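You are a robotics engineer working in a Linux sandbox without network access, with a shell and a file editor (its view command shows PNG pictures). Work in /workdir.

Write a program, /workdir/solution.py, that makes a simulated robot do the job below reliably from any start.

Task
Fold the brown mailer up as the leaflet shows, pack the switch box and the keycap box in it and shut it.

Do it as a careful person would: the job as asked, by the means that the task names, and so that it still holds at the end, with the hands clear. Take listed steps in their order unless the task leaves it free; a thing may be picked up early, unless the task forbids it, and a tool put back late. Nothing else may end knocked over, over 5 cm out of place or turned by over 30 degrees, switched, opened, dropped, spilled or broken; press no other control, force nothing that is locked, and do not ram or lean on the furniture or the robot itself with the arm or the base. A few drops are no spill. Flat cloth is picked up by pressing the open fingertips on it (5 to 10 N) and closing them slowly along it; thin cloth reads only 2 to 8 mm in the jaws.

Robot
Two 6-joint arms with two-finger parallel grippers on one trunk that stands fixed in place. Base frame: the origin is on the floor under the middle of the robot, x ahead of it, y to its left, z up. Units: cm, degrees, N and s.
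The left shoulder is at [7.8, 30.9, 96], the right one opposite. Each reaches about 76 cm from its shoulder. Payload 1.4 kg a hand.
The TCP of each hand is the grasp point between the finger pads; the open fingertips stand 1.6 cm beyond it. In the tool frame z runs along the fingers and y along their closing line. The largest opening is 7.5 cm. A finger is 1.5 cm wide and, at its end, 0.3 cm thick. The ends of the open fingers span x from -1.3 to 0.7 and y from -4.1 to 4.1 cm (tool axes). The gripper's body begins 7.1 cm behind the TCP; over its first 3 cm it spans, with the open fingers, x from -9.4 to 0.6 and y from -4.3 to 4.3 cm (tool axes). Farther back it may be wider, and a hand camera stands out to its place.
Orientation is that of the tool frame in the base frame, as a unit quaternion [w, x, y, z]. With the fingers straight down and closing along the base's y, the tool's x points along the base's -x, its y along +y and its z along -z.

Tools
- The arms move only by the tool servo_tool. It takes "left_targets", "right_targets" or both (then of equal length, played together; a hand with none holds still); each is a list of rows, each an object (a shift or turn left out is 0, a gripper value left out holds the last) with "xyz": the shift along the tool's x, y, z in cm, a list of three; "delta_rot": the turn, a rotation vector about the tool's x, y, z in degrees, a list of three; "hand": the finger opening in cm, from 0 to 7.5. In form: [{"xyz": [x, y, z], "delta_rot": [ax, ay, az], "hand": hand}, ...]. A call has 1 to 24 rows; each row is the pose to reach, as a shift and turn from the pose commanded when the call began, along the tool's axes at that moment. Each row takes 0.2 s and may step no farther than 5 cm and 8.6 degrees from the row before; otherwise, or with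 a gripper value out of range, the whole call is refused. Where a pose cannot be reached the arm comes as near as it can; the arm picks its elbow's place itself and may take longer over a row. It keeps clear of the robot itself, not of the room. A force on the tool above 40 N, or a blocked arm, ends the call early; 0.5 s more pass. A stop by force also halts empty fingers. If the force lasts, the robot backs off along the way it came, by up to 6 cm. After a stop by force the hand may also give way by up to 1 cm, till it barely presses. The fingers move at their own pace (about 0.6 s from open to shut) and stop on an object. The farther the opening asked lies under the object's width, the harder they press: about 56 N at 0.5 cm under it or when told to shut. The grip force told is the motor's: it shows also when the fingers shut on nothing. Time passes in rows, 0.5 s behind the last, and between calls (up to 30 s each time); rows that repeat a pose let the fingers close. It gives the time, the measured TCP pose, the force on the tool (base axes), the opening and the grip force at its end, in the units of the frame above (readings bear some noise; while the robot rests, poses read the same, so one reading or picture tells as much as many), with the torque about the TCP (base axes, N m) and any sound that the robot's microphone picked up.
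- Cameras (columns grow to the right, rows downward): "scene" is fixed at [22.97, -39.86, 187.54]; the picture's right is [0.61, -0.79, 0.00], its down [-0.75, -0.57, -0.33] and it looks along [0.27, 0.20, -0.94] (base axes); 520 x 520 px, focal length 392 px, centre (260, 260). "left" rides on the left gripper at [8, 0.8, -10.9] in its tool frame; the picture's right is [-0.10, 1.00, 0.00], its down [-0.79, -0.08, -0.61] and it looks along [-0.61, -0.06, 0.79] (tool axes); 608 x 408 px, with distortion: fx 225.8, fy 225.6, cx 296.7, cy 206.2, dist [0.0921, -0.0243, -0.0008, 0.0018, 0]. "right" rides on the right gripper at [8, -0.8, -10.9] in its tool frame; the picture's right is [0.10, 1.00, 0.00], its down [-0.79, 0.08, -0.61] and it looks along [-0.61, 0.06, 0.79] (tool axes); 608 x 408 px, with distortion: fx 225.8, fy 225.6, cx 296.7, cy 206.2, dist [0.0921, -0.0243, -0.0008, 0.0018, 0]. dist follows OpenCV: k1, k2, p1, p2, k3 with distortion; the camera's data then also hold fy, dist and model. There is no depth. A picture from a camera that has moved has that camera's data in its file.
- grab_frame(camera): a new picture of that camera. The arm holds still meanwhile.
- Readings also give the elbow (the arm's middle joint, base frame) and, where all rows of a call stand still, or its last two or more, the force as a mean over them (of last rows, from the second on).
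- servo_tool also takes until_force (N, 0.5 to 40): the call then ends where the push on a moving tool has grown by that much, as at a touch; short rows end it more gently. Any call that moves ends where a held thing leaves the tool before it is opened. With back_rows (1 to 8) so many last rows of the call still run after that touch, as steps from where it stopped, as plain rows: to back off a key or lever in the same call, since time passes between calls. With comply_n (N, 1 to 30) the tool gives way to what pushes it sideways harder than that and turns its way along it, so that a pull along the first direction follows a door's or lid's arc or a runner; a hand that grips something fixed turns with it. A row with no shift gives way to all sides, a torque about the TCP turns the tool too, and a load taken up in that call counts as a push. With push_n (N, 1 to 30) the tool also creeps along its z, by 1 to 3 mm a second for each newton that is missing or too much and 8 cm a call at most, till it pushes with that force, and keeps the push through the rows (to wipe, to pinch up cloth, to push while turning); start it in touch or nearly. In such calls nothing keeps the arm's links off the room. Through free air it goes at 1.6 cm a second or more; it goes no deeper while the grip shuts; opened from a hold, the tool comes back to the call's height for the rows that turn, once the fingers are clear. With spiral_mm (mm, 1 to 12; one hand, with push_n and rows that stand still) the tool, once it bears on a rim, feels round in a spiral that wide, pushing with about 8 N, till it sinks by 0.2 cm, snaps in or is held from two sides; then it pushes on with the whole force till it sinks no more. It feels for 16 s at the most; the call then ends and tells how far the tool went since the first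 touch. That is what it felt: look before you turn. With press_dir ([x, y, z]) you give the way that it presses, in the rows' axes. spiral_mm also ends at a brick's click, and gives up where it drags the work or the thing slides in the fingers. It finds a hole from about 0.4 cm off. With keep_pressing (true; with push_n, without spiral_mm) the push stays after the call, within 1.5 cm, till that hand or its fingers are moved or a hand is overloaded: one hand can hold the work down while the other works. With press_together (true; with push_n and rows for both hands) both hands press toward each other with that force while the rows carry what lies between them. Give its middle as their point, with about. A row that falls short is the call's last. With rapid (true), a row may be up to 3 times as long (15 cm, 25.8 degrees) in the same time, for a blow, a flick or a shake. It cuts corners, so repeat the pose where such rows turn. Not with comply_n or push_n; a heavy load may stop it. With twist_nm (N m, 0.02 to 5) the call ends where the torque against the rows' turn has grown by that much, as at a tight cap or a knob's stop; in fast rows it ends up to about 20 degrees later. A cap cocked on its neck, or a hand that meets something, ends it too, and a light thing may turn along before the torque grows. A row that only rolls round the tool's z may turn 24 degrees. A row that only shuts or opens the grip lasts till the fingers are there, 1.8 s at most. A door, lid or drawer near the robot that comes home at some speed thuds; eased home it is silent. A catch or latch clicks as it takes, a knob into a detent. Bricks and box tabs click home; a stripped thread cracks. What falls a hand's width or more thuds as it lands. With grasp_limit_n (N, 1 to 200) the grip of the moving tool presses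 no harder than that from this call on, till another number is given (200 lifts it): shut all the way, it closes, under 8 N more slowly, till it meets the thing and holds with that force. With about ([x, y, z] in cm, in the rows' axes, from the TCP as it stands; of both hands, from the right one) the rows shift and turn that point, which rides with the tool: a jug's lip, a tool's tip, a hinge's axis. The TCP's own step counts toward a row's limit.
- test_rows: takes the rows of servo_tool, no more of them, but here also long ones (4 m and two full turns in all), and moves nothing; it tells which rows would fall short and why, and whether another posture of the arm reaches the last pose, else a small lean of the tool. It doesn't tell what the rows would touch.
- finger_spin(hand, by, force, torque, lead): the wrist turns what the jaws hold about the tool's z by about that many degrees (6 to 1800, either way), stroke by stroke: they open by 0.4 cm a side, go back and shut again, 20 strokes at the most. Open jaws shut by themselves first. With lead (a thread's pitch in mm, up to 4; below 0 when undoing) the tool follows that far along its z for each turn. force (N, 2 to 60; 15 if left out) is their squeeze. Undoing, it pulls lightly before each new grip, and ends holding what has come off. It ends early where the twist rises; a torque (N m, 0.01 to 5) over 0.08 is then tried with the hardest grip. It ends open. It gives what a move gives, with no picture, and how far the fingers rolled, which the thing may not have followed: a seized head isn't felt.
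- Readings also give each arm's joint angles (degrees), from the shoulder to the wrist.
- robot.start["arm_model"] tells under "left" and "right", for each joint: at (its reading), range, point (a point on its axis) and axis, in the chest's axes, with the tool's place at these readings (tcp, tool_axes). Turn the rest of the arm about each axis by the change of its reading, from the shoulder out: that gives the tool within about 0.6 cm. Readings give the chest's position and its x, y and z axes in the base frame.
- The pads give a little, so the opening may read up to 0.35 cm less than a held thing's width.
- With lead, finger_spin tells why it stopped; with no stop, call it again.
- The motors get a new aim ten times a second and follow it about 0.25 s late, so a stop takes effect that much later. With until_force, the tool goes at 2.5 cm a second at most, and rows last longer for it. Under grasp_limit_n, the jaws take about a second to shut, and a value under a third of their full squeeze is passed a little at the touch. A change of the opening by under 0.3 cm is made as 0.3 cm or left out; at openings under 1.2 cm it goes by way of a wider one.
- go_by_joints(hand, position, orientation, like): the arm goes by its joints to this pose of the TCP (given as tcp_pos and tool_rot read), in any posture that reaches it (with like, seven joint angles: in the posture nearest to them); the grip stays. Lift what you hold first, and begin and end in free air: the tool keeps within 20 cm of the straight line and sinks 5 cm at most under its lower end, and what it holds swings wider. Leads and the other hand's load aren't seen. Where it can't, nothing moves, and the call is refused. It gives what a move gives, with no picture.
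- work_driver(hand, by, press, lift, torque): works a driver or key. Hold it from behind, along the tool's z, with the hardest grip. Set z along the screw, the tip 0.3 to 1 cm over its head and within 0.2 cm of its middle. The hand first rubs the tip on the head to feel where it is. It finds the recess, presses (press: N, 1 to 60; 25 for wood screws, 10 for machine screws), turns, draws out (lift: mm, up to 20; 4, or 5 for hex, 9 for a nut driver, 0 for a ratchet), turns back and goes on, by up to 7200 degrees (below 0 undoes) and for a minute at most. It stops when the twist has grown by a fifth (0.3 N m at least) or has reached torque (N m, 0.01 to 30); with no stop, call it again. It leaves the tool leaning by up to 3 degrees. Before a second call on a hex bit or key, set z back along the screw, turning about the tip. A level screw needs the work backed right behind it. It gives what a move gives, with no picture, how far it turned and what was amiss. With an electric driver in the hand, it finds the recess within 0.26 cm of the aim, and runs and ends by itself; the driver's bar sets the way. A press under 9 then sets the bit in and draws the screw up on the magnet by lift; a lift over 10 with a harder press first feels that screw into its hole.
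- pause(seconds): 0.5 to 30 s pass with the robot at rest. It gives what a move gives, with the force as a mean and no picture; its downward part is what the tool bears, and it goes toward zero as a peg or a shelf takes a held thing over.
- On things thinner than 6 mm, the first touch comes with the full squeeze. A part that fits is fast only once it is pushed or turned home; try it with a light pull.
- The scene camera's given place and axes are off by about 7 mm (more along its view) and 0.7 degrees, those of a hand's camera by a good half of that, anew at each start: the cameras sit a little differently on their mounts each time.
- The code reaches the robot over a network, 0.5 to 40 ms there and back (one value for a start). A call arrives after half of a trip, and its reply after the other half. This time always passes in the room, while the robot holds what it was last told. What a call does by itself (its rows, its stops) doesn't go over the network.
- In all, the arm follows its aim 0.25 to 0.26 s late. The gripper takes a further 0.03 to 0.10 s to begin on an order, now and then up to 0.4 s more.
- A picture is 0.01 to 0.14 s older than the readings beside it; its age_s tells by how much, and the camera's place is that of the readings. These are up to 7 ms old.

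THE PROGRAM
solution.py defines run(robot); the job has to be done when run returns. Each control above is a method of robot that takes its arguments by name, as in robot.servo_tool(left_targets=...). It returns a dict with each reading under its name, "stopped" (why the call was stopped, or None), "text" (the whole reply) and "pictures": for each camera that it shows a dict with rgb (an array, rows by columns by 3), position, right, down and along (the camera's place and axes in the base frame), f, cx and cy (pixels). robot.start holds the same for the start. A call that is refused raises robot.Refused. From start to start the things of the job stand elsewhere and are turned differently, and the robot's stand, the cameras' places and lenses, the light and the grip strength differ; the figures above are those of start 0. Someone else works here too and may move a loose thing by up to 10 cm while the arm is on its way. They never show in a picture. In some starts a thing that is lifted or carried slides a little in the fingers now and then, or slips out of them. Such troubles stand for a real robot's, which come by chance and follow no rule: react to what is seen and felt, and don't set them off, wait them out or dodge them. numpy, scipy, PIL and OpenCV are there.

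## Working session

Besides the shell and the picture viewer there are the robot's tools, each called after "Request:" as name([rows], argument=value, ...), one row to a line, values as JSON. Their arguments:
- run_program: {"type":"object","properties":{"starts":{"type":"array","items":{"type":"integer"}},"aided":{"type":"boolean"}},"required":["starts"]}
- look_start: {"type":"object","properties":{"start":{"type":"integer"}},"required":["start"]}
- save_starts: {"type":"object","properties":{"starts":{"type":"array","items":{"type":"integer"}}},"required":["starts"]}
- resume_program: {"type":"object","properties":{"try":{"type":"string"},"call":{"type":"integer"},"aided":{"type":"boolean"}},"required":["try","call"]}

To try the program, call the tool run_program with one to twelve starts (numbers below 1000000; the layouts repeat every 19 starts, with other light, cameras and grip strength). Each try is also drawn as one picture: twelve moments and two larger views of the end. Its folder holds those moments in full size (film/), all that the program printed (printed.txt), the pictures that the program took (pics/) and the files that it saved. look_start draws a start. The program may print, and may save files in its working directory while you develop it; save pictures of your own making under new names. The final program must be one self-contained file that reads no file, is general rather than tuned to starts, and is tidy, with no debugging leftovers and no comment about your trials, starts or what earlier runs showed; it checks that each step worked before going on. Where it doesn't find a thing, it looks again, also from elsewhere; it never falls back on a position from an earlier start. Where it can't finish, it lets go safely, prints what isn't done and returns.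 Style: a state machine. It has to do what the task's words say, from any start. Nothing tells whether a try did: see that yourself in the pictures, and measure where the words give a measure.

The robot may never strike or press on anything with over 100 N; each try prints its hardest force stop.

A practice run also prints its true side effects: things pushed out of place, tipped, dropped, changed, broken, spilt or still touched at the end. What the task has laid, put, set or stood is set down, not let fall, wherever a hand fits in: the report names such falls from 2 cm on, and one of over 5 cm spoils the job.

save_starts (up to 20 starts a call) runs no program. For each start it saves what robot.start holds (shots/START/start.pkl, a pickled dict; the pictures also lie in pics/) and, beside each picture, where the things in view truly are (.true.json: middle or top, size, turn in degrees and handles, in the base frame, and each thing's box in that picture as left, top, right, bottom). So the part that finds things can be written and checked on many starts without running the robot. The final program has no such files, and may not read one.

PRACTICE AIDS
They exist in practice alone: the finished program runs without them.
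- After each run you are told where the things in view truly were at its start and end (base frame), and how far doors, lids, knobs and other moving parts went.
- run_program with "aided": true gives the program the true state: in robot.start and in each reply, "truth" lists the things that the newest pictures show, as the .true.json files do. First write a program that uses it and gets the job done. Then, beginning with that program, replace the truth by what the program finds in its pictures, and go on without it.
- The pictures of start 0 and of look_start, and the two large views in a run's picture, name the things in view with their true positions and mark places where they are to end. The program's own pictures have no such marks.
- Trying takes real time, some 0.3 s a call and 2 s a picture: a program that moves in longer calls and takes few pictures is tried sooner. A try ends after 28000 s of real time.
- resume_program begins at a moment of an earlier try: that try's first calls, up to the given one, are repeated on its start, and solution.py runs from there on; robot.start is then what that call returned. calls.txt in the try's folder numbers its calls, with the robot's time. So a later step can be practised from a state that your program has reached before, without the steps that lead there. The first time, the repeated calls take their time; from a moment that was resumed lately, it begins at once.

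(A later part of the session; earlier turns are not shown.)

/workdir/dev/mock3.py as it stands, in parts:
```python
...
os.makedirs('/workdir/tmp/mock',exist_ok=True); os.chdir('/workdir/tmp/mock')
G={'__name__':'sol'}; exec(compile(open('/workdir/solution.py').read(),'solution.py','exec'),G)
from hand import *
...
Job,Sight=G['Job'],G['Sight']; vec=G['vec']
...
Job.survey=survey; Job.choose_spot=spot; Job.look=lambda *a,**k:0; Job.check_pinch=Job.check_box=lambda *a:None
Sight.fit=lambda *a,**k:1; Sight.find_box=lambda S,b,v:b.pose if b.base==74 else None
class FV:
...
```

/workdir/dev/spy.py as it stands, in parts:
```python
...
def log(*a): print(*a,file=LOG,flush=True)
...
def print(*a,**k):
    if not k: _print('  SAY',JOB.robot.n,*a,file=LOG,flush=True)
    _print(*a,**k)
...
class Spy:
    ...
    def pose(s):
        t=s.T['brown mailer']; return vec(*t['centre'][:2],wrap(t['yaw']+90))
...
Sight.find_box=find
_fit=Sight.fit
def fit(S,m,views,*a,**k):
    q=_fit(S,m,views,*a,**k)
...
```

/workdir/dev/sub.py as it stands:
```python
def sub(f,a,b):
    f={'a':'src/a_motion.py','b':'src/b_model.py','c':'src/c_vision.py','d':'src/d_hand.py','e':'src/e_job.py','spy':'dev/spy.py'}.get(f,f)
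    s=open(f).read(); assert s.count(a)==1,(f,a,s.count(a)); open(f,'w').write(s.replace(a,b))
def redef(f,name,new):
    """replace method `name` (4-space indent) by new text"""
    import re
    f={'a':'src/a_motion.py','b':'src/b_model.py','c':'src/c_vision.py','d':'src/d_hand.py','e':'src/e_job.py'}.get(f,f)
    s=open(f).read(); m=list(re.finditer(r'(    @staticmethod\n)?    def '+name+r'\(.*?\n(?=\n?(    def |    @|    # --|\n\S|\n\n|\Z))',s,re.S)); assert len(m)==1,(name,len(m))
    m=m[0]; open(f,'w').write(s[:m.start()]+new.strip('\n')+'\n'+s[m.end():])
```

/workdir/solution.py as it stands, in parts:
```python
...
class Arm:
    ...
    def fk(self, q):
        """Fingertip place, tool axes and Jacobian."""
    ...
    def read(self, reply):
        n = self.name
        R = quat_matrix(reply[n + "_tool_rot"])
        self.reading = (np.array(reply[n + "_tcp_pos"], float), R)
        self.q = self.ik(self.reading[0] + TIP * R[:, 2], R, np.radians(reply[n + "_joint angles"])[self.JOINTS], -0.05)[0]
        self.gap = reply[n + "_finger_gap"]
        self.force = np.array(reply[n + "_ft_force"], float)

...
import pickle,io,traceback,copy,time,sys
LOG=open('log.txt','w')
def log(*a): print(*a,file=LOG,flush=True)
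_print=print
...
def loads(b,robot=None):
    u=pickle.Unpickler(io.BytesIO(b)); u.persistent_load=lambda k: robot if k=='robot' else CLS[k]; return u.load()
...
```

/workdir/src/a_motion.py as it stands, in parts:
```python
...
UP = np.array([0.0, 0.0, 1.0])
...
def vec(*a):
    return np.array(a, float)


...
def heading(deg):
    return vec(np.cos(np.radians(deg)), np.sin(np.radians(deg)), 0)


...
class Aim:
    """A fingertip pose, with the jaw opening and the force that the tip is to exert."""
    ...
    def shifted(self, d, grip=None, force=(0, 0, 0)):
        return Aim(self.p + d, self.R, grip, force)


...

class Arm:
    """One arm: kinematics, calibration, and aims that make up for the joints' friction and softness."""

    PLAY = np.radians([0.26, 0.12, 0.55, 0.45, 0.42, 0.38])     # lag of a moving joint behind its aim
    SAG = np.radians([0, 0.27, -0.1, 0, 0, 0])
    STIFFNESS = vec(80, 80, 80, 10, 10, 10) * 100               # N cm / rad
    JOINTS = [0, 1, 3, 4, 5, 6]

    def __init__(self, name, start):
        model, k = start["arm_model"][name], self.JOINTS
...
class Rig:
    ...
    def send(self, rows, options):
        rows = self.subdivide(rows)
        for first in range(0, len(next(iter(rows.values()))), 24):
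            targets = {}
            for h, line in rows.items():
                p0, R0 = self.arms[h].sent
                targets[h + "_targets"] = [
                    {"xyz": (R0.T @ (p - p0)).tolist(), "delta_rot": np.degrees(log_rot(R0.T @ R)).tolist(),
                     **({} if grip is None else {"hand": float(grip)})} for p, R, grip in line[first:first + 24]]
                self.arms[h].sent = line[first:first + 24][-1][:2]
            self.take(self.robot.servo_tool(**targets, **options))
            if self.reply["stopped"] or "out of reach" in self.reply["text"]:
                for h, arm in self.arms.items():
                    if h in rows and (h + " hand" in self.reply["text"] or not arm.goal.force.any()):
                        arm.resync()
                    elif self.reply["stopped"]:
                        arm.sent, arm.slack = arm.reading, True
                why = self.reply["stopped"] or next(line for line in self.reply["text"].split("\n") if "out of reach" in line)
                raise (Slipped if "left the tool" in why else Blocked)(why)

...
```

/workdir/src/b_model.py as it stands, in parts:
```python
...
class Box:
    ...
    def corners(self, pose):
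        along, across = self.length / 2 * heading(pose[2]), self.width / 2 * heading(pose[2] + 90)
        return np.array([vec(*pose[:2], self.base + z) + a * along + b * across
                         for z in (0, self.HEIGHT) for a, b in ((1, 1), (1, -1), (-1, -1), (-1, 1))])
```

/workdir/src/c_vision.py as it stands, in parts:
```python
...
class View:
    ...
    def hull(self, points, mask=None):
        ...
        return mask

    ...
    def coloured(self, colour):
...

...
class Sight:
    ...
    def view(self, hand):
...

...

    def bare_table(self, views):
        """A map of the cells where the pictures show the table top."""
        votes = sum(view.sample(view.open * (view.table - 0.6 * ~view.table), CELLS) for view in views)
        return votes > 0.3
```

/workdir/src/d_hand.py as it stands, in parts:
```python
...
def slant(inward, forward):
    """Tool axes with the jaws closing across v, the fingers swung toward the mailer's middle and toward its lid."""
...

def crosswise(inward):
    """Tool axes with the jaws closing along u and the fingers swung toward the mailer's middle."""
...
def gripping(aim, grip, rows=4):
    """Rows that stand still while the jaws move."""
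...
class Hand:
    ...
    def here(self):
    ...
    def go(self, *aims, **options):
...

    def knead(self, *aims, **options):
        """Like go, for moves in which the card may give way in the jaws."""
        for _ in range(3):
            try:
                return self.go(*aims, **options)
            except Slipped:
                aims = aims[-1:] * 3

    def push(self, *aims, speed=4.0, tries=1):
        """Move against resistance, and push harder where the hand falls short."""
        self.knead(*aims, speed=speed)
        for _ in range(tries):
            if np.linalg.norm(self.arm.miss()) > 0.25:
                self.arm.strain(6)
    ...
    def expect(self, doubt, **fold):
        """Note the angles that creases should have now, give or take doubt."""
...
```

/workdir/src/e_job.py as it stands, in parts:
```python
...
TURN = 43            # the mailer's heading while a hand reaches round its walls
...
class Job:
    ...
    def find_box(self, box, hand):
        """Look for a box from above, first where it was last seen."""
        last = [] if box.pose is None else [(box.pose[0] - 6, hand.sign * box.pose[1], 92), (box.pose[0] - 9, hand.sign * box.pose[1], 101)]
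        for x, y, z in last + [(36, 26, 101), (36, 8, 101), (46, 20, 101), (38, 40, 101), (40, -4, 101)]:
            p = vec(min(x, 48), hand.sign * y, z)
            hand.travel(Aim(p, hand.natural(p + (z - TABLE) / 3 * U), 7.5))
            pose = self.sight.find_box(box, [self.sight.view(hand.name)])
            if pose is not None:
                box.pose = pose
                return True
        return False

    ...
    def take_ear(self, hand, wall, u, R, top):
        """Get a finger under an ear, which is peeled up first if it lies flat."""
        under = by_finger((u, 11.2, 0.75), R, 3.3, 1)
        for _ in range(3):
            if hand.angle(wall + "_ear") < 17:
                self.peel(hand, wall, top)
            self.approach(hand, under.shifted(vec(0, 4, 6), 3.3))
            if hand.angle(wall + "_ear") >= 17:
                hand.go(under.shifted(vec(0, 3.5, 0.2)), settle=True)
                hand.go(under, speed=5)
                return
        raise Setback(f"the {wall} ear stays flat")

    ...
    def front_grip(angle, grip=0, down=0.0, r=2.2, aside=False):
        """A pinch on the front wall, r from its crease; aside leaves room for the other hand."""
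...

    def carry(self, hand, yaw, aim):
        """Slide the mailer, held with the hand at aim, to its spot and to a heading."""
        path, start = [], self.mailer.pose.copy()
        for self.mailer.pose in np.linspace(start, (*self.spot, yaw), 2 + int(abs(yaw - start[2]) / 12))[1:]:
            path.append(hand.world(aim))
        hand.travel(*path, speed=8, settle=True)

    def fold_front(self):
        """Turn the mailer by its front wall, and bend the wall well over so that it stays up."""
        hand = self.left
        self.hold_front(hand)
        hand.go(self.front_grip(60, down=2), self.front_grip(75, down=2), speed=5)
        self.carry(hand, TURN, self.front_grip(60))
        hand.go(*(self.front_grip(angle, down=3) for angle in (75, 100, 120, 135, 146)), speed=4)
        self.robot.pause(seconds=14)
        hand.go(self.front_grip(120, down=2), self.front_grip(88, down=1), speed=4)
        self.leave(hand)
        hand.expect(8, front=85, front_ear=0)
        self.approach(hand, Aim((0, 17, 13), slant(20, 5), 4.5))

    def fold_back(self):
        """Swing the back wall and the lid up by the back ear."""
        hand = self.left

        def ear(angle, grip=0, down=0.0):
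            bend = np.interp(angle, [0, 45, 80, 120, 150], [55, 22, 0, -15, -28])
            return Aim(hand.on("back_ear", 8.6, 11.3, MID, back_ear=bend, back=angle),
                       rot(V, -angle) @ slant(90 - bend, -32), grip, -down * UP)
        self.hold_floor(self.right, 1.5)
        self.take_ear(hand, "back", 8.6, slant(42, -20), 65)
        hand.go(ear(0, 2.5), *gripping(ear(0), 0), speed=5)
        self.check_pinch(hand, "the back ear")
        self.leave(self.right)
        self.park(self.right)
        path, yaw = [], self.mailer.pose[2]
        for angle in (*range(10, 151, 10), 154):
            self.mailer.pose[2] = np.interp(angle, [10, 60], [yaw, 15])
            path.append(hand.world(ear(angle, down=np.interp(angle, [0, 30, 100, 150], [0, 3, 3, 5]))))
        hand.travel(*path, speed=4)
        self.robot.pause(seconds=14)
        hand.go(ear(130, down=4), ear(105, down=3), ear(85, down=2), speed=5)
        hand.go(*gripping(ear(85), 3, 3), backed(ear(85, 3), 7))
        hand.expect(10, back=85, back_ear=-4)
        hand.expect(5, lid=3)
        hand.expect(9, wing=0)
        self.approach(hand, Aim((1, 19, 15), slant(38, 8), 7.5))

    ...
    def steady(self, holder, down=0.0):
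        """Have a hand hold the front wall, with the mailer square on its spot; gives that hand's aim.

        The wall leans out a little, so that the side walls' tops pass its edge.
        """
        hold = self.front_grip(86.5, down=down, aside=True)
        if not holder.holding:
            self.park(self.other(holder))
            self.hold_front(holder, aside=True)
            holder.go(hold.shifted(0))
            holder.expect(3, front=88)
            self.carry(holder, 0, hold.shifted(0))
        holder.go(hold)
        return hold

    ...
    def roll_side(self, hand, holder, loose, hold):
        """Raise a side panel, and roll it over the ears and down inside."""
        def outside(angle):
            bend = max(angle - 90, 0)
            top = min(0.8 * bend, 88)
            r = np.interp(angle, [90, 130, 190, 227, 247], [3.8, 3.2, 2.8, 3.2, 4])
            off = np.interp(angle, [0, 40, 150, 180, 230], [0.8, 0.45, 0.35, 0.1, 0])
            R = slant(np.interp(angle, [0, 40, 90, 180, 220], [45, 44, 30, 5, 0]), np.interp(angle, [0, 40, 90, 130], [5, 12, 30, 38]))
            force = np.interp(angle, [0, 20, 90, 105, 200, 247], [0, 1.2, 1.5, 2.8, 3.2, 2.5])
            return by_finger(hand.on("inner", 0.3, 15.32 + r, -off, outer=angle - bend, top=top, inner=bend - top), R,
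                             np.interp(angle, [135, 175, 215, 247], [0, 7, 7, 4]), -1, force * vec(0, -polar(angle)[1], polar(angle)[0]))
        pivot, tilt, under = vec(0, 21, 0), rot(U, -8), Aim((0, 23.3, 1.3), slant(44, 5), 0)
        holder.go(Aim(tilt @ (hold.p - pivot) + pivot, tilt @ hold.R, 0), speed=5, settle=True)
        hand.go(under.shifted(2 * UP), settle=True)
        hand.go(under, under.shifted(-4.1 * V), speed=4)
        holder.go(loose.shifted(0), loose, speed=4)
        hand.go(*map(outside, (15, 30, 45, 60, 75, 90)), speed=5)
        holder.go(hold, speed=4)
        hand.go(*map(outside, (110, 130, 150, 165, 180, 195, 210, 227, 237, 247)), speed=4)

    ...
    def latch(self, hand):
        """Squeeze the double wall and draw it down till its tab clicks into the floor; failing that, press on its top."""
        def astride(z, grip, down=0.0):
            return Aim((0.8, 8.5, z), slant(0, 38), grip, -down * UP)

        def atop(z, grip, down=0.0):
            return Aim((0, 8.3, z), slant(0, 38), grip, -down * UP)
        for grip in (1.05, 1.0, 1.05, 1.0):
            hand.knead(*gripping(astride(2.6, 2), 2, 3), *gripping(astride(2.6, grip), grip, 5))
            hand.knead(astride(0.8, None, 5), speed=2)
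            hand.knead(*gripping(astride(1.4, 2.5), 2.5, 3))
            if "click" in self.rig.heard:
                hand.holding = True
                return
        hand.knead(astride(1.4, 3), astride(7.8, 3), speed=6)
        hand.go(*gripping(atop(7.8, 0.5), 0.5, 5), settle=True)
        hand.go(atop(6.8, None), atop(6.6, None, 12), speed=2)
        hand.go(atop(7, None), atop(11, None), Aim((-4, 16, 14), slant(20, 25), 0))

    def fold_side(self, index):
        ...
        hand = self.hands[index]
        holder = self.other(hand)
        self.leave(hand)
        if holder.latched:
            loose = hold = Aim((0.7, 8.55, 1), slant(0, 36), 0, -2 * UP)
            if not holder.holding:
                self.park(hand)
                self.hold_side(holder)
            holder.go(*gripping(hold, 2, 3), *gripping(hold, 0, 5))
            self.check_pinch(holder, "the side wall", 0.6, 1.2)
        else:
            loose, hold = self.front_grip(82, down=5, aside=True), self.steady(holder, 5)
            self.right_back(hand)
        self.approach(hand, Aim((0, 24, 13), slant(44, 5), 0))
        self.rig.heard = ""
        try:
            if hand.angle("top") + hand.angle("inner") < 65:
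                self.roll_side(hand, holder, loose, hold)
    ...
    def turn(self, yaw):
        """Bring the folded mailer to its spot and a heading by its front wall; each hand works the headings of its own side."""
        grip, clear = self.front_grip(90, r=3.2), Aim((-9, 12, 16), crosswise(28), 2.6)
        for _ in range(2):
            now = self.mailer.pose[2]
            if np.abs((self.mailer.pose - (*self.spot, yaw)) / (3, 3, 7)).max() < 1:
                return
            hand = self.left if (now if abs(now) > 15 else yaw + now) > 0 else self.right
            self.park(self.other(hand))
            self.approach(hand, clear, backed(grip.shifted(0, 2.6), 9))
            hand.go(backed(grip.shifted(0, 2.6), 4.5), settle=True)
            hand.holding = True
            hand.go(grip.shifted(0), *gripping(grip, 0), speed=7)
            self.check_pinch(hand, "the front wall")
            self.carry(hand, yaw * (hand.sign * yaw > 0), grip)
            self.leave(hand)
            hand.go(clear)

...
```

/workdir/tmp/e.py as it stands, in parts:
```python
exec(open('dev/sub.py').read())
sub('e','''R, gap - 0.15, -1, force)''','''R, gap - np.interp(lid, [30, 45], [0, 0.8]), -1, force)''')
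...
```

View /workdir/runs/106_start3/film.png

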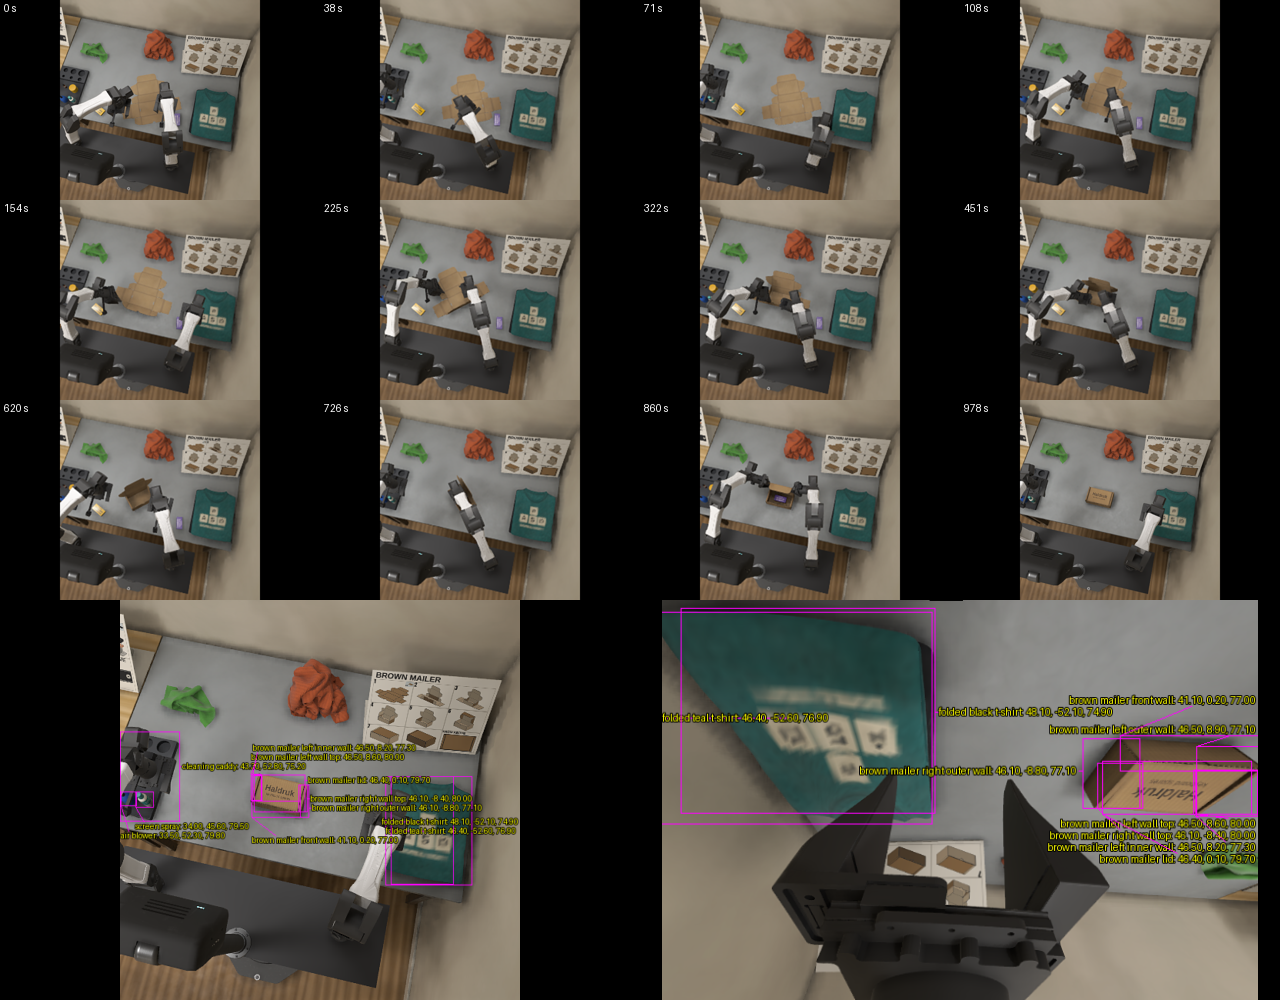

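```bash
cd /workdir; echo 3; dev/tr 106_start3 33 44; dev/tr 106_start3 262 279;  dev/tr 106_start3 289 296; dev/tr 106_start3 370 378; echo 15; dev/tr 106_start15 248 256; echo 7; dev/tr 106_start7 66 78;  dev/tr 106_start7 94 99
```

```text
3
33 pick:1024 r(-11.6,15.6,6.8) e(0.3,0,-0.1) g7.50 M41.4,-9.5,23
36 pick:1034 r(-12.2,16.3,3.3) e(-0.5,0.3,-0.1) g6.00 
37 pick:1034 r(-11.9,16.2,3.3) e(-0.2,0.2,0) g6.00 
38 pick:1034 r(-11.8,16.1,3.3) e(-0.1,0.2,0) g6.00 
39 pick:1036 r(-11.9,16.1,0.9) e(-0.2,0.1,0) g6.00 
40 pick:1036 r(-11.9,16.0,0.8) e(-0.1,0,0) g6.00 
41 pick:1038 r(-11.8,15.9,0.9) e(-0.1,-0.1,0) g00 
42 withdraw:1665 r(-11.8,15.8,0.8) e(0,-0.1,0) g4.70 
43 withdraw:1667 r(-11.8,15.8,9.0) e(0,-0.1,0.1) g4.70 
44 park:926 l(10,43.6,22.1) e(-0.3,-0.1,0.1) g7.50 r(-18.7,20.2,22.0) e(-0.2,0.1,0) g7.50 
262 latch:1385 r(0.7,8.2,0.9) e(-0.1,-0.3,0.1) g1.10 M46.0,1.3,-2
263 latch:1386 r(0.7,8.7,1.2) e(-0.1,0.2,-0.2) g2.50 
264 latch:1384 r(0.7,8.3,2.4) e(-0.1,-0.2,-0.2) g0.88 M45.8,1.1,-2
265 latch:1385 r(0.6,8.4,2.2) e(-0.2,-0.1,1.4) g0.85 
266 latch:1386 r(0.5,8.9,1.2) e(-0.3,0.4,-0.2) g2.48 
267 latch:1384 r(1.0,8.4,2.8) e(0.2,-0.1,0.2) g1.02 M45.7,1.1,-2
268 latch:1385 r(1.0,8.3,0.9) e(0.2,-0.2,0.1) g1.07 
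269 latch:1386 r(1.0,8.7,1.2) e(0.2,0.2,-0.2) g2.48 i-=106
270 latch:1384 r(1.1,8.4,2.4) e(0.3,-0.1,-0.2) g1.00 M45.7,1.0,-3 i-=109
271 latch:1385 r(0.8,8.5,0.8) e(0,0,0) g0.97 i-=102 t-=79
272 latch:1386 r(0.9,8.9,1.0) e(0.1,0.4,-0.4) g2.48 
273 latch:1390 r(1.1,8.9,7.8) e(0.3,0.4,0) g2.98 
274 latch:1391 r(0.4,8.6,7.9) e(0.4,0.3,0.1) g0.55 
275 latch:1391 r(0,8.4,7.7) e(0,0.1,-0.1) g0.55 
276 latch:1392 r(-0.4,8.3,6.4) e(-0.4,0,-0.2) g0.42 B=88 i-=97 t-=82
277 latch:1393 r(0.1,7.9,7.3) e(4.1,-8.1,-6.7) g0.60 M45.8,0.9,-3
278 let_go:933 l(-5.5,4.4,2.8) e(-0.2,-0.1,-0.3) g0.20 r(-6.4,8.2,14.7) e(-0.3,0.2,-0.3) g2.90 M45.6,1.0,-3
279 withdraw:1670 r(-6.3,8.2,19.7) e(-0.2,0.2,-0.3) g2.90 
289 park:926 l(-13.3,33.3,21.6) e(-0.1,0.2,-0.4) g7.50 M45.6,1.1,-3
290 approach:918 r(-6.2,8.5,12.0) e(-0.2,0,0) g3.25 
293 hold_side:1503 r(-3.4,8.6,7.9) e(0.1,0.1,-0.1) g3.25 
294 hold_side:1505 r(-2.0,8.5,4.2) e(0.2,0,0) g0.88 M45.5,1.2,-2
295 fold_side:1405 r(-0.6,8.8,1.0) e(-1.3,0.2,0) g1.98 M45.1,1.1,-4
296 let_go:933 l(-13.2,33.4,21.6) e(-0.1,0.1,-0.4) g7.50 r(-6.7,8.7,8.7) e(-0.1,0,-0.2) g4.28 M45.2,1.3,-4
370 pick:1034 l(7.1,30.7,3.3) e(-0.1,0.2,-0.1) g6.60 M46.0,-0.2,42
371 pick:1034 l(7.5,30.1,3.5) e(0.3,-0.4,0.2) g6.60 
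372 pick:1036 l(7.2,30.5,0.7) e(0,0,-0.1) g6.60 
373 pick:1038 l(7.2,30.6,0.7) e(0,0.1,-0.2) g4.55 
375 pick:1043 l(7.2,30.7,1.7) e(0,0.2,-0.2) g4.55 
376 pack:1490 l(7.0,29.5,7.8) e(12.0,14.5,-1.0) g3.67 
377 withdraw:1665 l(7.0,29.6,7.8) e(0,0,0) g5.28 r(-33.5,16.8,22.3) e(-0.1,0.1,0.3) g7.45 
378 withdraw:1667 l(6.8,29.8,15.9) e(-0.1,0.2,0.1) g5.28 
15
248 roll_side:1359 r(0,19.3,1.2) e(0,0.1,-0.1) g00 M45.8,0.5,2 t10
249 roll_side:1360 l(-5.6,4.8,3.0) e(0,0.3,-0.1) g0.22 M46.0,0.6,2 i-=6 o+=1 o-=11 t-=7
250 roll_side:1361 r(0.3,9.0,10.5) e(0,-0.4,0.1) g00 M46.0,0.7,3 o-=86
251 roll_side:1362 l(-5.2,4.9,3.0) e(0.1,0.4,-0.1) g0.22 F=87
252 roll_side:1363 r(0.7,8.6,2.5) e(0.4,0.1,0.2) g3.98 M46.0,0.6,2 fe-=89 i-=75 o-=88 t-=84
253 latch:1384 r(0.8,8.5,2.6) e(0,0,0) g1.04 M46.1,0.6,3 i-=108 t-=70
254 latch:1384 l(-5.2,4.8,3.0) e(0.1,0.3,-0.2) g0.22 r(0.8,8.5,2.6) e(0,0,0) g1.03 
255 latch:1385 r(0.6,8.5,0.8) e(-0.2,0,0) g1.01 i-=105 t-=75
256 let_go:933 l(-5.2,4.8,3.0) e(0.1,0.3,-0.1) g0.22 r(-5.5,8.6,8.5) e(0,0.1,-0.2) g3.29 
7
66 look:894 grab M47.4,0.9,-5
67 peel:1182 l(-7.3,11.8,1.6) e(0,-0.1,0.1) g4.54 
68 peel:1183 l(-7.3,11.8,0.5) e(0,0,0.2) g4.54 M47.4,1.0,-5
69 peel:1184 l(-7.4,10.7,0.6) e(-0.1,-0.4,0.3) g4.56 
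70 peel:1185 l(-7.3,8.9,4.4) e(0,0.1,-0.2) g4.56 M47.4,0.9,-5 fe+=51
71 peel:1186 l(-7.3,9.8,8.2) e(0,0,0) g4.54 fe+=22
72 approach:918 l(-7.5,14.2,7.8) e(-0.1,0.1,-0.1) g3.35 
75 take_ear:1197 l(-7.2,13.4,2.3) e(0.2,-0.1,0.2) g3.35 
76 take_ear:1197 l(-7.4,13.5,2.0) e(0,0,-0.1) g3.35 
77 take_ear:1198 l(-7.3,10.6,1.9) e(0.1,0.6,0) g3.35 M47.5,1.1,-5
78 let_go:933 l(-14.2,16.0,6.8) e(-0.4,-0.1,-0.5) g5.64 r(-3.1,4.0,0.5) e(-0.3,0.1,0) g00 M47.4,1.0,-5
94 approach:918 l(-7.4,14.2,8.0) e(0,0.1,0.1) g3.35 M47.4,1.0,-5
97 take_ear:1197 l(-7.2,13.6,2.2) e(0.2,0,0.1) g3.35 
98 take_ear:1197 l(-7.4,13.6,2.0) e(0,0,-0.2) g3.35 
99 take_ear:1198 l(-7.3,10.9,2.0) e(0.1,0.9,0) g3.35 M47.5,1.1,-5
```

```bash
cd /workdir; ls runs/106_start7 | grep -v -E "^(look|st)[0-9]" | tr '\n' ' '; sed -n '76,78p' runs/106_start7/calls.txt | cut -c1-400; grep -A1 -E "call (77|99) " runs/106_start7/log.txt | cut -c1-300 | head; python3 - <<'EOF'
import sys; sys.path.insert(0,'dev')
exec(open('solution.py').read().replace("LOG=open('log.txt','w')","LOG=None"))
for r,n,h in (('106_start7',77,0),('106_start7',99,0),('106_start15',255,1),('106_start3',277,1),('106_start3',295,1)):
    J,_,T=loads(open(f'runs/{r}/st{n:03d}.st','rb').read()); a=J.hands[h].arm
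    Jm=a.fk(a.q)[2]
    _print(r,n,'q',np.degrees(a.q).round(),'F',a.force,'tq',J.rig.reply[a.name+'_torque'],'sv',np.linalg.svd(Jm*np.r_[1,1,1,20,20,20][:,None])[1].round(1))
EOF
```

```text
calls.txt film film.png log.txt pics printed.txt solution.py trace.txt 76 97.6 s servo_tool
77 99.2 s servo_tool
78 101.6 s servo_tool
  call 77 ['stopped in row 4 (left hand): the force on the tool passed its limit at 40 N (the readings are from after the stop); the commanded pose is now the mea']
  SAY 77 lift_front: stopped in row 4 (left hand): the force on the tool passed its limit at 40 N (the readings are from after the stop); the commanded pose is now the measured one
== recover call 77 t99 M47.5,1.1,-5 fe+=22
  look 87 lr q0.96 d0.2,0.0,0.2
--
  call 99 ['stopped in row 4 (left hand): the force on the tool passed its limit at 40 N (the readings are from after the stop); the commanded pose is now the mea']
  SAY 99 lift_front: stopped in row 4 (left hand): the force on the tool passed its limit at 40 N (the readings are from after the stop); the commanded pose is now the measured one
== recover call 99 t129 M47.5,1.1,-5 fe+=22
  look 109 lr q0.96 d0.2,0.0,0.1
106_start7 77 q [  9.  37. 150. -62.  58.  40.] F [ 0.  -0.8  0.5] tq [-0.03, 0.05, -0.01] sv [69.7 48.3 22.1 18.2 10.4  6. ]
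106_start7 99 q [  9.  36. 150. -63.  58.  41.] F [-0.5  0.5 -0.3] tq [-0.02, 0.01, 0.0] sv [69.7 48.2 22.  18.3 10.4  6. ]
106_start15 255 q [ 33.  38. 113.  -7. 106.  23.] F [ 0.  -0.6  0.4] tq [-0.04, -0.06, -0.01] sv [79.4 55.3 22.9 19.9 13.2  7.6]
106_start3 277 q [ 35.  30. 109.  10. 110.  30.] F [-0.5 -0.2  0.3] tq [0.03, -0.08, 0.0] sv [75.9 54.1 24.2 20.1 13.3  7.4]
106_start3 295 q [ 35.  39. 113.  -0. 110.  29.] F [ 4.   3.5 -0.4] tq [0.05, -0.01, 0.02] sv [77.9 53.2 23.6 19.8 13.3  7.5]
```

```bash
cd /workdir; ls runs/106_start4/pics | head -3; python3 - <<'EOF'
import cv2,numpy as np,glob
fs=[glob.glob(f'runs/106_start4/pics/{n:03d}_*.png')[0] for n in (59,79,315,362)]
im=[cv2.imread(f) for f in fs]
cv2.imwrite('tmp/a.png',cv2.resize(np.vstack([np.hstack(im[:2]),np.hstack(im[2:])]),None,fx=.7,fy=.7))
EOF
```

```text
000_left.json
000_left.png
000_right.jsonTraceback (most recent call last):
  File "<stdin>", line 2, in <module>
IndexError: list index out of range
```

View /workdir/tmp/a.png

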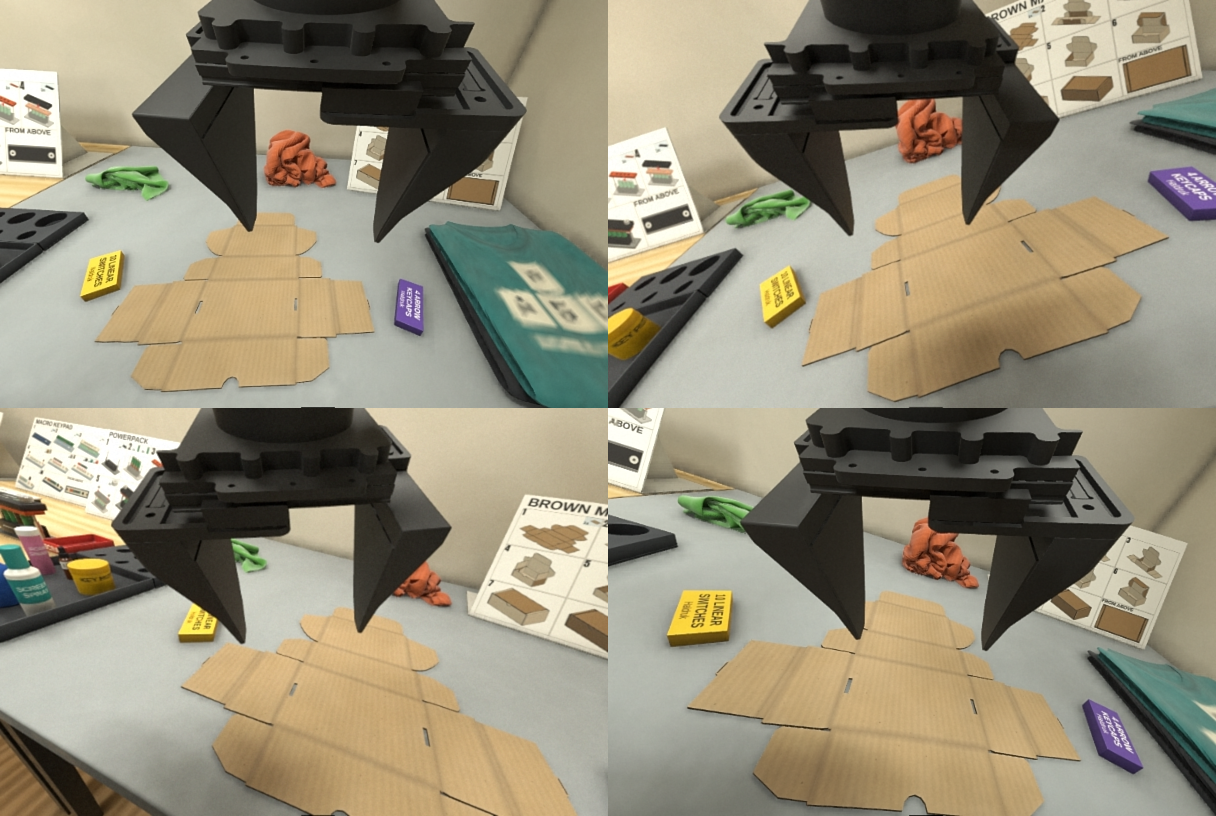

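```bash
cd /workdir; sed -n 1,25p dev/ev.py | grep -n -i pic; python3 - <<'EOF'
import cv2,numpy as np,glob
R='runs/106_start4'
g=[int(l.split()[0]) for l in open(R+'/calls.txt') if 'grab' in l]
fs=[sorted(glob.glob(R+'/pics/*.png'))[3+g.index(n)] for n in (59,79,315,362)]; print(fs)
im=[cv2.imread(f) for f in fs]
cv2.imwrite('tmp/a.png',cv2.resize(np.vstack([np.hstack(im[:2]),np.hstack(im[2:])]),None,fx=.7,fy=.7))
EOF
```

```text
['runs/106_start4/pics/071_left.png', 'runs/106_start4/pics/095_right.png', 'runs/106_start4/pics/359_left.png', 'runs/106_start4/pics/408_right.png']
```

View /workdir/tmp/a.png

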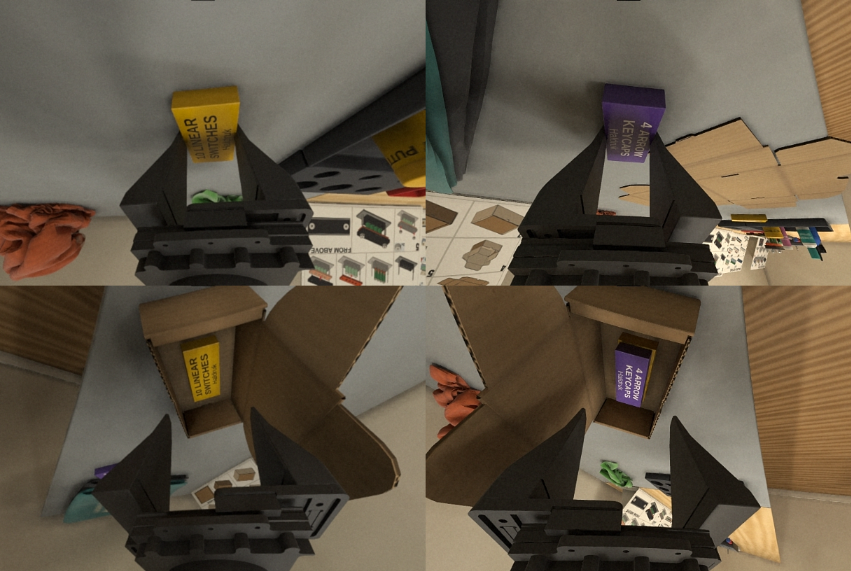

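```bash
cd /workdir; for r in runs/106*; do echo -n "$r: "; grep -E " latch:| gather_side:" $r/trace.txt | awk '{n=$2; g=""; t=""; for(i=3;i<=NF;i++){ if($i~/^g[0-9]/) g=$i; if($i~/^t[-+]=/) t=$i}; if($1>p+12) printf "| "; p=$1; if(n~/1385/) printf "%s%s ", g,t; if(n~/1392/) printf "PRESS%s ",t; if(n~/gather/) printf "G"}'; echo; done; grep -c click runs/106*/log.txt | tr '\n' ' '; grep -h "  look" runs/106*/log.txt | grep -o -E " [A-Za-z]+[-+]?-?[0-9]+/-?[0-9]+!" | sort | tr -d '\n'
```

```text
runs/106_start1: | g1.06 g0.96t-=79 g1.04 g0.96t-=81 | g1.10 g0.84 g1.16t+=69 g0.96t+=81 
runs/106_start15: | g1.01t-=75 | GGGg1.01t-=82 | g0.95t+=84 
runs/106_start3: | g1.10 g0.85 g1.07 g0.97t-=79 PRESSt-=82 | g1.10 g0.85 g0.95t+=79 g1.02 PRESSt+=81 
runs/106_start4: | g1.01t-=83 g1.01 | g0.84 g1.03t+=82 
runs/106_start7: | g1.08 g1.00t-=78 g1.24t-=80 | g1.08 g1.03t+=81 
runs/106_start8: | g1.00t-=78 g1.00t-=80 | g1.60 g0.98t+=84 
runs/106_start1/log.txt:2 runs/106_start15/log.txt:2 runs/106_start3/log.txt:2 runs/106_start4/log.txt:2 runs/106_start7/log.txt:2 runs/106_start8/log.txt:2  T73/88! be+69/89! be+72/89! be+72/89! be-0/-11! be-0/-11! be-0/-11! be-0/-11! be-0/-11! be-0/-11! be-0/-11! be-0/-11! be-0/-11! be-0/-11! be-0/-11! be-0/-11! be-0/-11! be-0/-11! be-0/-11! be-0/-11! be-0/-11! be-0/-11! be-0/-11! be-0/-11! be-0/-11! be-0/-11! be-0/-11! be-0/-11! be-0/-11! be-0/-11! be-0/-11! be-0/-11! be-0/-11! be-0/-11! be-68/93! be-69/89! be-69/89! be-69/93! be-69/93! be-78/88! be-78/88! be-78/89! fe-65/89! fe-73/90! w+-12/0! w+-12/0! w+-12/0! w+-12/0! w+-12/1! w+-12/1! w+-12/1! w+-13/0! w+-14/1! w+-20/-4! w+-20/-4! w+-20/-4! w+-20/-4! w+-20/-4! w+-20/-4! w+-24/-3! w+-24/-4! w+-24/-4! w+-24/-4! w+-24/-4! w+-24/-4! w+-25/-2! w+-25/-2! w+-25/-2! w+-25/-3! w+-25/-3! w+-25/-3! w+-25/-4!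 w+-25/-4! w+-25/-4! w+-25/-4! w+-25/-4! w+-25/-4! w+-27/-3! w+-28/-2! w+-28/-3! w+-28/-3! w+-28/-3! w+-28/-3! w+-28/-3! w+-28/-3! w+-28/-4! w+-42/-24! w+-44/-24!
```

```bash
cd /workdir; for s in 15 1 8; do echo "-- $s"; grep -E "^==|  look" runs/106_start$s/log.txt | awk '/^==/{st=$2 $3; next} {w=""; for(i=6;i<=NF;i++) if($i~/^w\+/) w=$i; if(w!=p) printf "%s@%s%s:%s ", st,$2,$3,w; p=w}'; echo; grep -E " w\+=" runs/106_start$s/trace.txt | awk '{for(i=3;i<=NF;i++) if($i~/^w\+=/) printf "%s%s:%s ", $1,$2,$i}'; echo; done
```

```text
-- 15
fold_ears0@183r:w+-44/-24! fold_ears0@191l:w+-42/-24! fold_ears0@199l: bend_flapcall@411r:w+-28/-4! set_flapcall@420r:w+-28/-3! set_flapcall@433r:w+-27/-3! bend_wing1@436r:w+-28/-3! squash_wing1@464r:w+-28/-2! bend_wing0@469r: 
172fold_back:1278:w+=-12 173fold_back:1278:w+=-43 174fold_back:1279:w+=-45 175fold_back:1280:w+=-24 407hold_lid:1516:w+=-4 414bend_flap:1590:w+=-2 415bend_flap:1592:w+=-4 417bend_flap:1594:w+=-3 465let_go:933:w+=-10 478bend_wing:1548:w+=100 480bend_wing:1550:w+=58 487squash_wing:1569:w+=74 489squash_wing:1569:w+=90 491squash_wing:1569:w+=104 493squash_wing:1569:w+=118 495squash_wing:1570:w+=127 496squash_wing:1572:w+=172 498squash_wing:1575:w+=101 
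-- 1
pack0@284l:w+-22/-16 pack1@298r: bend_flapcall@358r:w+-20/-4! bend_wing0@412r: 
125fold_back:1278:w+=-9 126fold_back:1278:w+=-30 127fold_back:1279:w+=-32 128fold_back:1280:w+=-17 354hold_lid:1516:w+=-4 408let_go:933:w+=-10 420hold_wing:1540:w+=-7 421bend_wing:1548:w+=99 423bend_wing:1550:w+=58 431squash_wing:1569:w+=77 433squash_wing:1569:w+=92 435squash_wing:1569:w+=106 437squash_wing:1569:w+=122 439squash_wing:1570:w+=132 440squash_wing:1572:w+=172 442squash_wing:1575:w+=101 
-- 8
bend_flapcall@375r:w+-25/-4! set_flapcall@383r:w+-25/-3! set_flapcall@395r:w+-25/-2! squash_wing1@408r:w+-25/-3! squash_wing1@428r:w+-25/-2! bend_wing0@433r: 
147fold_back:1278:w+=-12 148fold_back:1278:w+=-42 149fold_back:1279:w+=-44 150fold_back:1280:w+=-24 371hold_lid:1516:w+=-4 429let_go:933:w+=-10 441hold_wing:1540:w+=-12 442bend_wing:1548:w+=98 444bend_wing:1550:w+=57 452squash_wing:1569:w+=73 454squash_wing:1569:w+=92 456squash_wing:1569:w+=99 457squash_wing:1569:w+=105 458squash_wing:1569:w+=123 461squash_wing:1572:w+=172 463squash_wing:1575:w+=101 
```

```bash
cd /workdir; cp -r src src_bak_0615; cat > tmp/ed.py <<'EOF'
exec(open('dev/sub.py').read())
sub('a','''class Arm:
''','''class Bumped(Blocked):
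    """A move ended at the force limit."""


class Arm:
''')
sub('a','''(Slipped if "left the tool" in why else Blocked)(why)''','''(Slipped if "left the tool" in why else Bumped if "force" in why else Blocked)(why)''')
redef('d','knead','''
    def knead(self, *aims, **options):
        """Like go, for moves in which the card may give way in the jaws, or a fingertip may catch on what lies under it."""
        for again in (True, True, False):
            try:
                return self.go(*aims, **options)
            except Slipped:
                aims = aims[-1:] * 3
            except Bumped:
                if not again or np.linalg.norm(self.here().p - aims[-1].p) > 3:
                    raise
                aims = [aims[-1].shifted(0.25 * UP, aims[-1].grip)]
''')
sub('e','''                hand.go(under, speed=5)
''','''                hand.knead(under, speed=4)
''')
sub('e','''        hand.go(under, under.shifted(-4.1 * V), speed=4)''','''        hand.knead(under, under.shifted(-4.1 * V), speed=4)''')
sub('e','''            holder.go(*gripping(hold, 2, 3), *gripping(hold, 0, 5))
''','''            holder.knead(*gripping(holder.here(), 2, 3), hold.shifted(0.3 * UP), speed=4)
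            holder.knead(*gripping(hold, 0, 5))
''')
sub('e','''        hand.go(atop(6.8, None), atop(6.6, None, 12), speed=2)
        hand.go(atop(7, None), atop(11, None), Aim((-4, 16, 14), slant(20, 25), 0))''','''        hand.knead(atop(6.8, None), atop(6.6, None, 12), speed=2)
        hand.knead(atop(7, None), atop(8.5, None), speed=4)
        hand.go(atop(11, None), Aim((-4, 16, 14), slant(20, 25), 0))''')
sub('e','hand.expect(9, wing=0)','hand.expect(9, wing=-15)')
sub('e','''        pose = self.sight.find_box(box, [self.sight.view(hand.name)])
        if pose is not None and np.linalg.norm(pose[:2] - box.pose[:2]) > 1.6:
''','''        if abs(self.sight.off_middle(box, self.sight.view(hand.name))) > 1.7:
''')
sub('c','''    def bare_table(self''','''    @staticmethod
    def off_middle(box, view):
        """How far along its length a box in the jaws lies from where it was seen before."""
        patch = view.coloured(box.colour)

        def misfit(shift):
            return np.count_nonzero(patch ^ view.open & (view.hull(box.corners(box.pose + shift * heading(box.pose[2]))) > 0))
        return min(np.arange(-5, 5.1, 0.25), key=misfit)

    def bare_table(self''')
sub('e','''        for self.mailer.pose in np.linspace(start, (*self.spot, yaw), 2 + int(abs(yaw - start[2]) / 12))[1:]:''','''        for self.mailer.pose in np.linspace(start, goal, 2 + int(abs(goal[2] - start[2]) / 12))[1:]:''')
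sub('e','''    def carry(self, hand, yaw, aim):
        """Slide the mailer, held with the hand at aim, to its spot and to a heading."""''','''    def carry(self, hand, goal, aim):
        """Slide the mailer, held with the hand at aim, to a pose."""''')
sub('e','self.carry(hand, TURN, self.front_grip(60))','self.carry(hand, (*self.spot, TURN), self.front_grip(60))')
sub('e','self.carry(holder, 0, hold.shifted(0))','self.carry(holder, (*self.spot, 0), hold.shifted(0))')
sub('e','''        grip, clear = self.front_grip(90, r=3.2), Aim((-9, 12, 16), crosswise(28), 2.6)
''','''        def pose(yaw):
            return vec(*self.spot, yaw) + (2.5 * abs(yaw) / TURN, 4 * yaw / TURN, 0)       # turned, it lies farther from the table's edge
        grip, clear = self.front_grip(90, r=3.2), Aim((-9, 12, 16), crosswise(28), 2.6)
''')
sub('e','(self.mailer.pose - (*self.spot, yaw)) / (3, 3, 7)','(self.mailer.pose - pose(yaw)) / (3, 3, 7)')
sub('e','self.carry(hand, yaw * (hand.sign * yaw > 0), grip)','self.carry(hand, pose(yaw * (hand.sign * yaw > 0)), grip)')
sub('spy','''_fit=Sight.fit
''','''_off=Sight.off_middle
def off(box,view):
    o=_off(box,view); log('  held',JOB.robot.n,box.name[:3],o); return o
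Sight.off_middle=staticmethod(off)
_fit=Sight.fit
''')
sub('dev/mock3.py',"Sight.fit=lambda","Sight.off_middle=lambda *a:0; Sight.fit=lambda")
EOF
python3 tmp/ed.py; dev/mk 1 ""; for i in $(seq 0 18); do python3 dev/mock3.py $i >/dev/null; echo $i $(sed -n '/== pack 0/,/== bend_flap/p' tmp/mock/log.txt | grep -v -E "^==|box " | sed -E 's/lB:L=0.4 lB:T=0.7 lB:w\+=0.5//; s/rB:L=0.4 rB:T=0.7 rB:w-=0.5//' | grep = | head -8 | cut -c1-80); done; dev/mk 0 ""
```

```text
0
1 set_down:1070 lB:T=0.9
2 set_down:1070 lB:T=0.9 pick:1051 r:shirt=0.7 pick:1053 r:shirt=0.1
3
4
5
6
7
8
9
10
11
12 pick:1053 r:shirt=0.5
13
14
15 pick:1053 r:shirt=0.7
16 pick:1051 r:trunk=0.7 pack:1510 r:trunk=0.6
17
18
```

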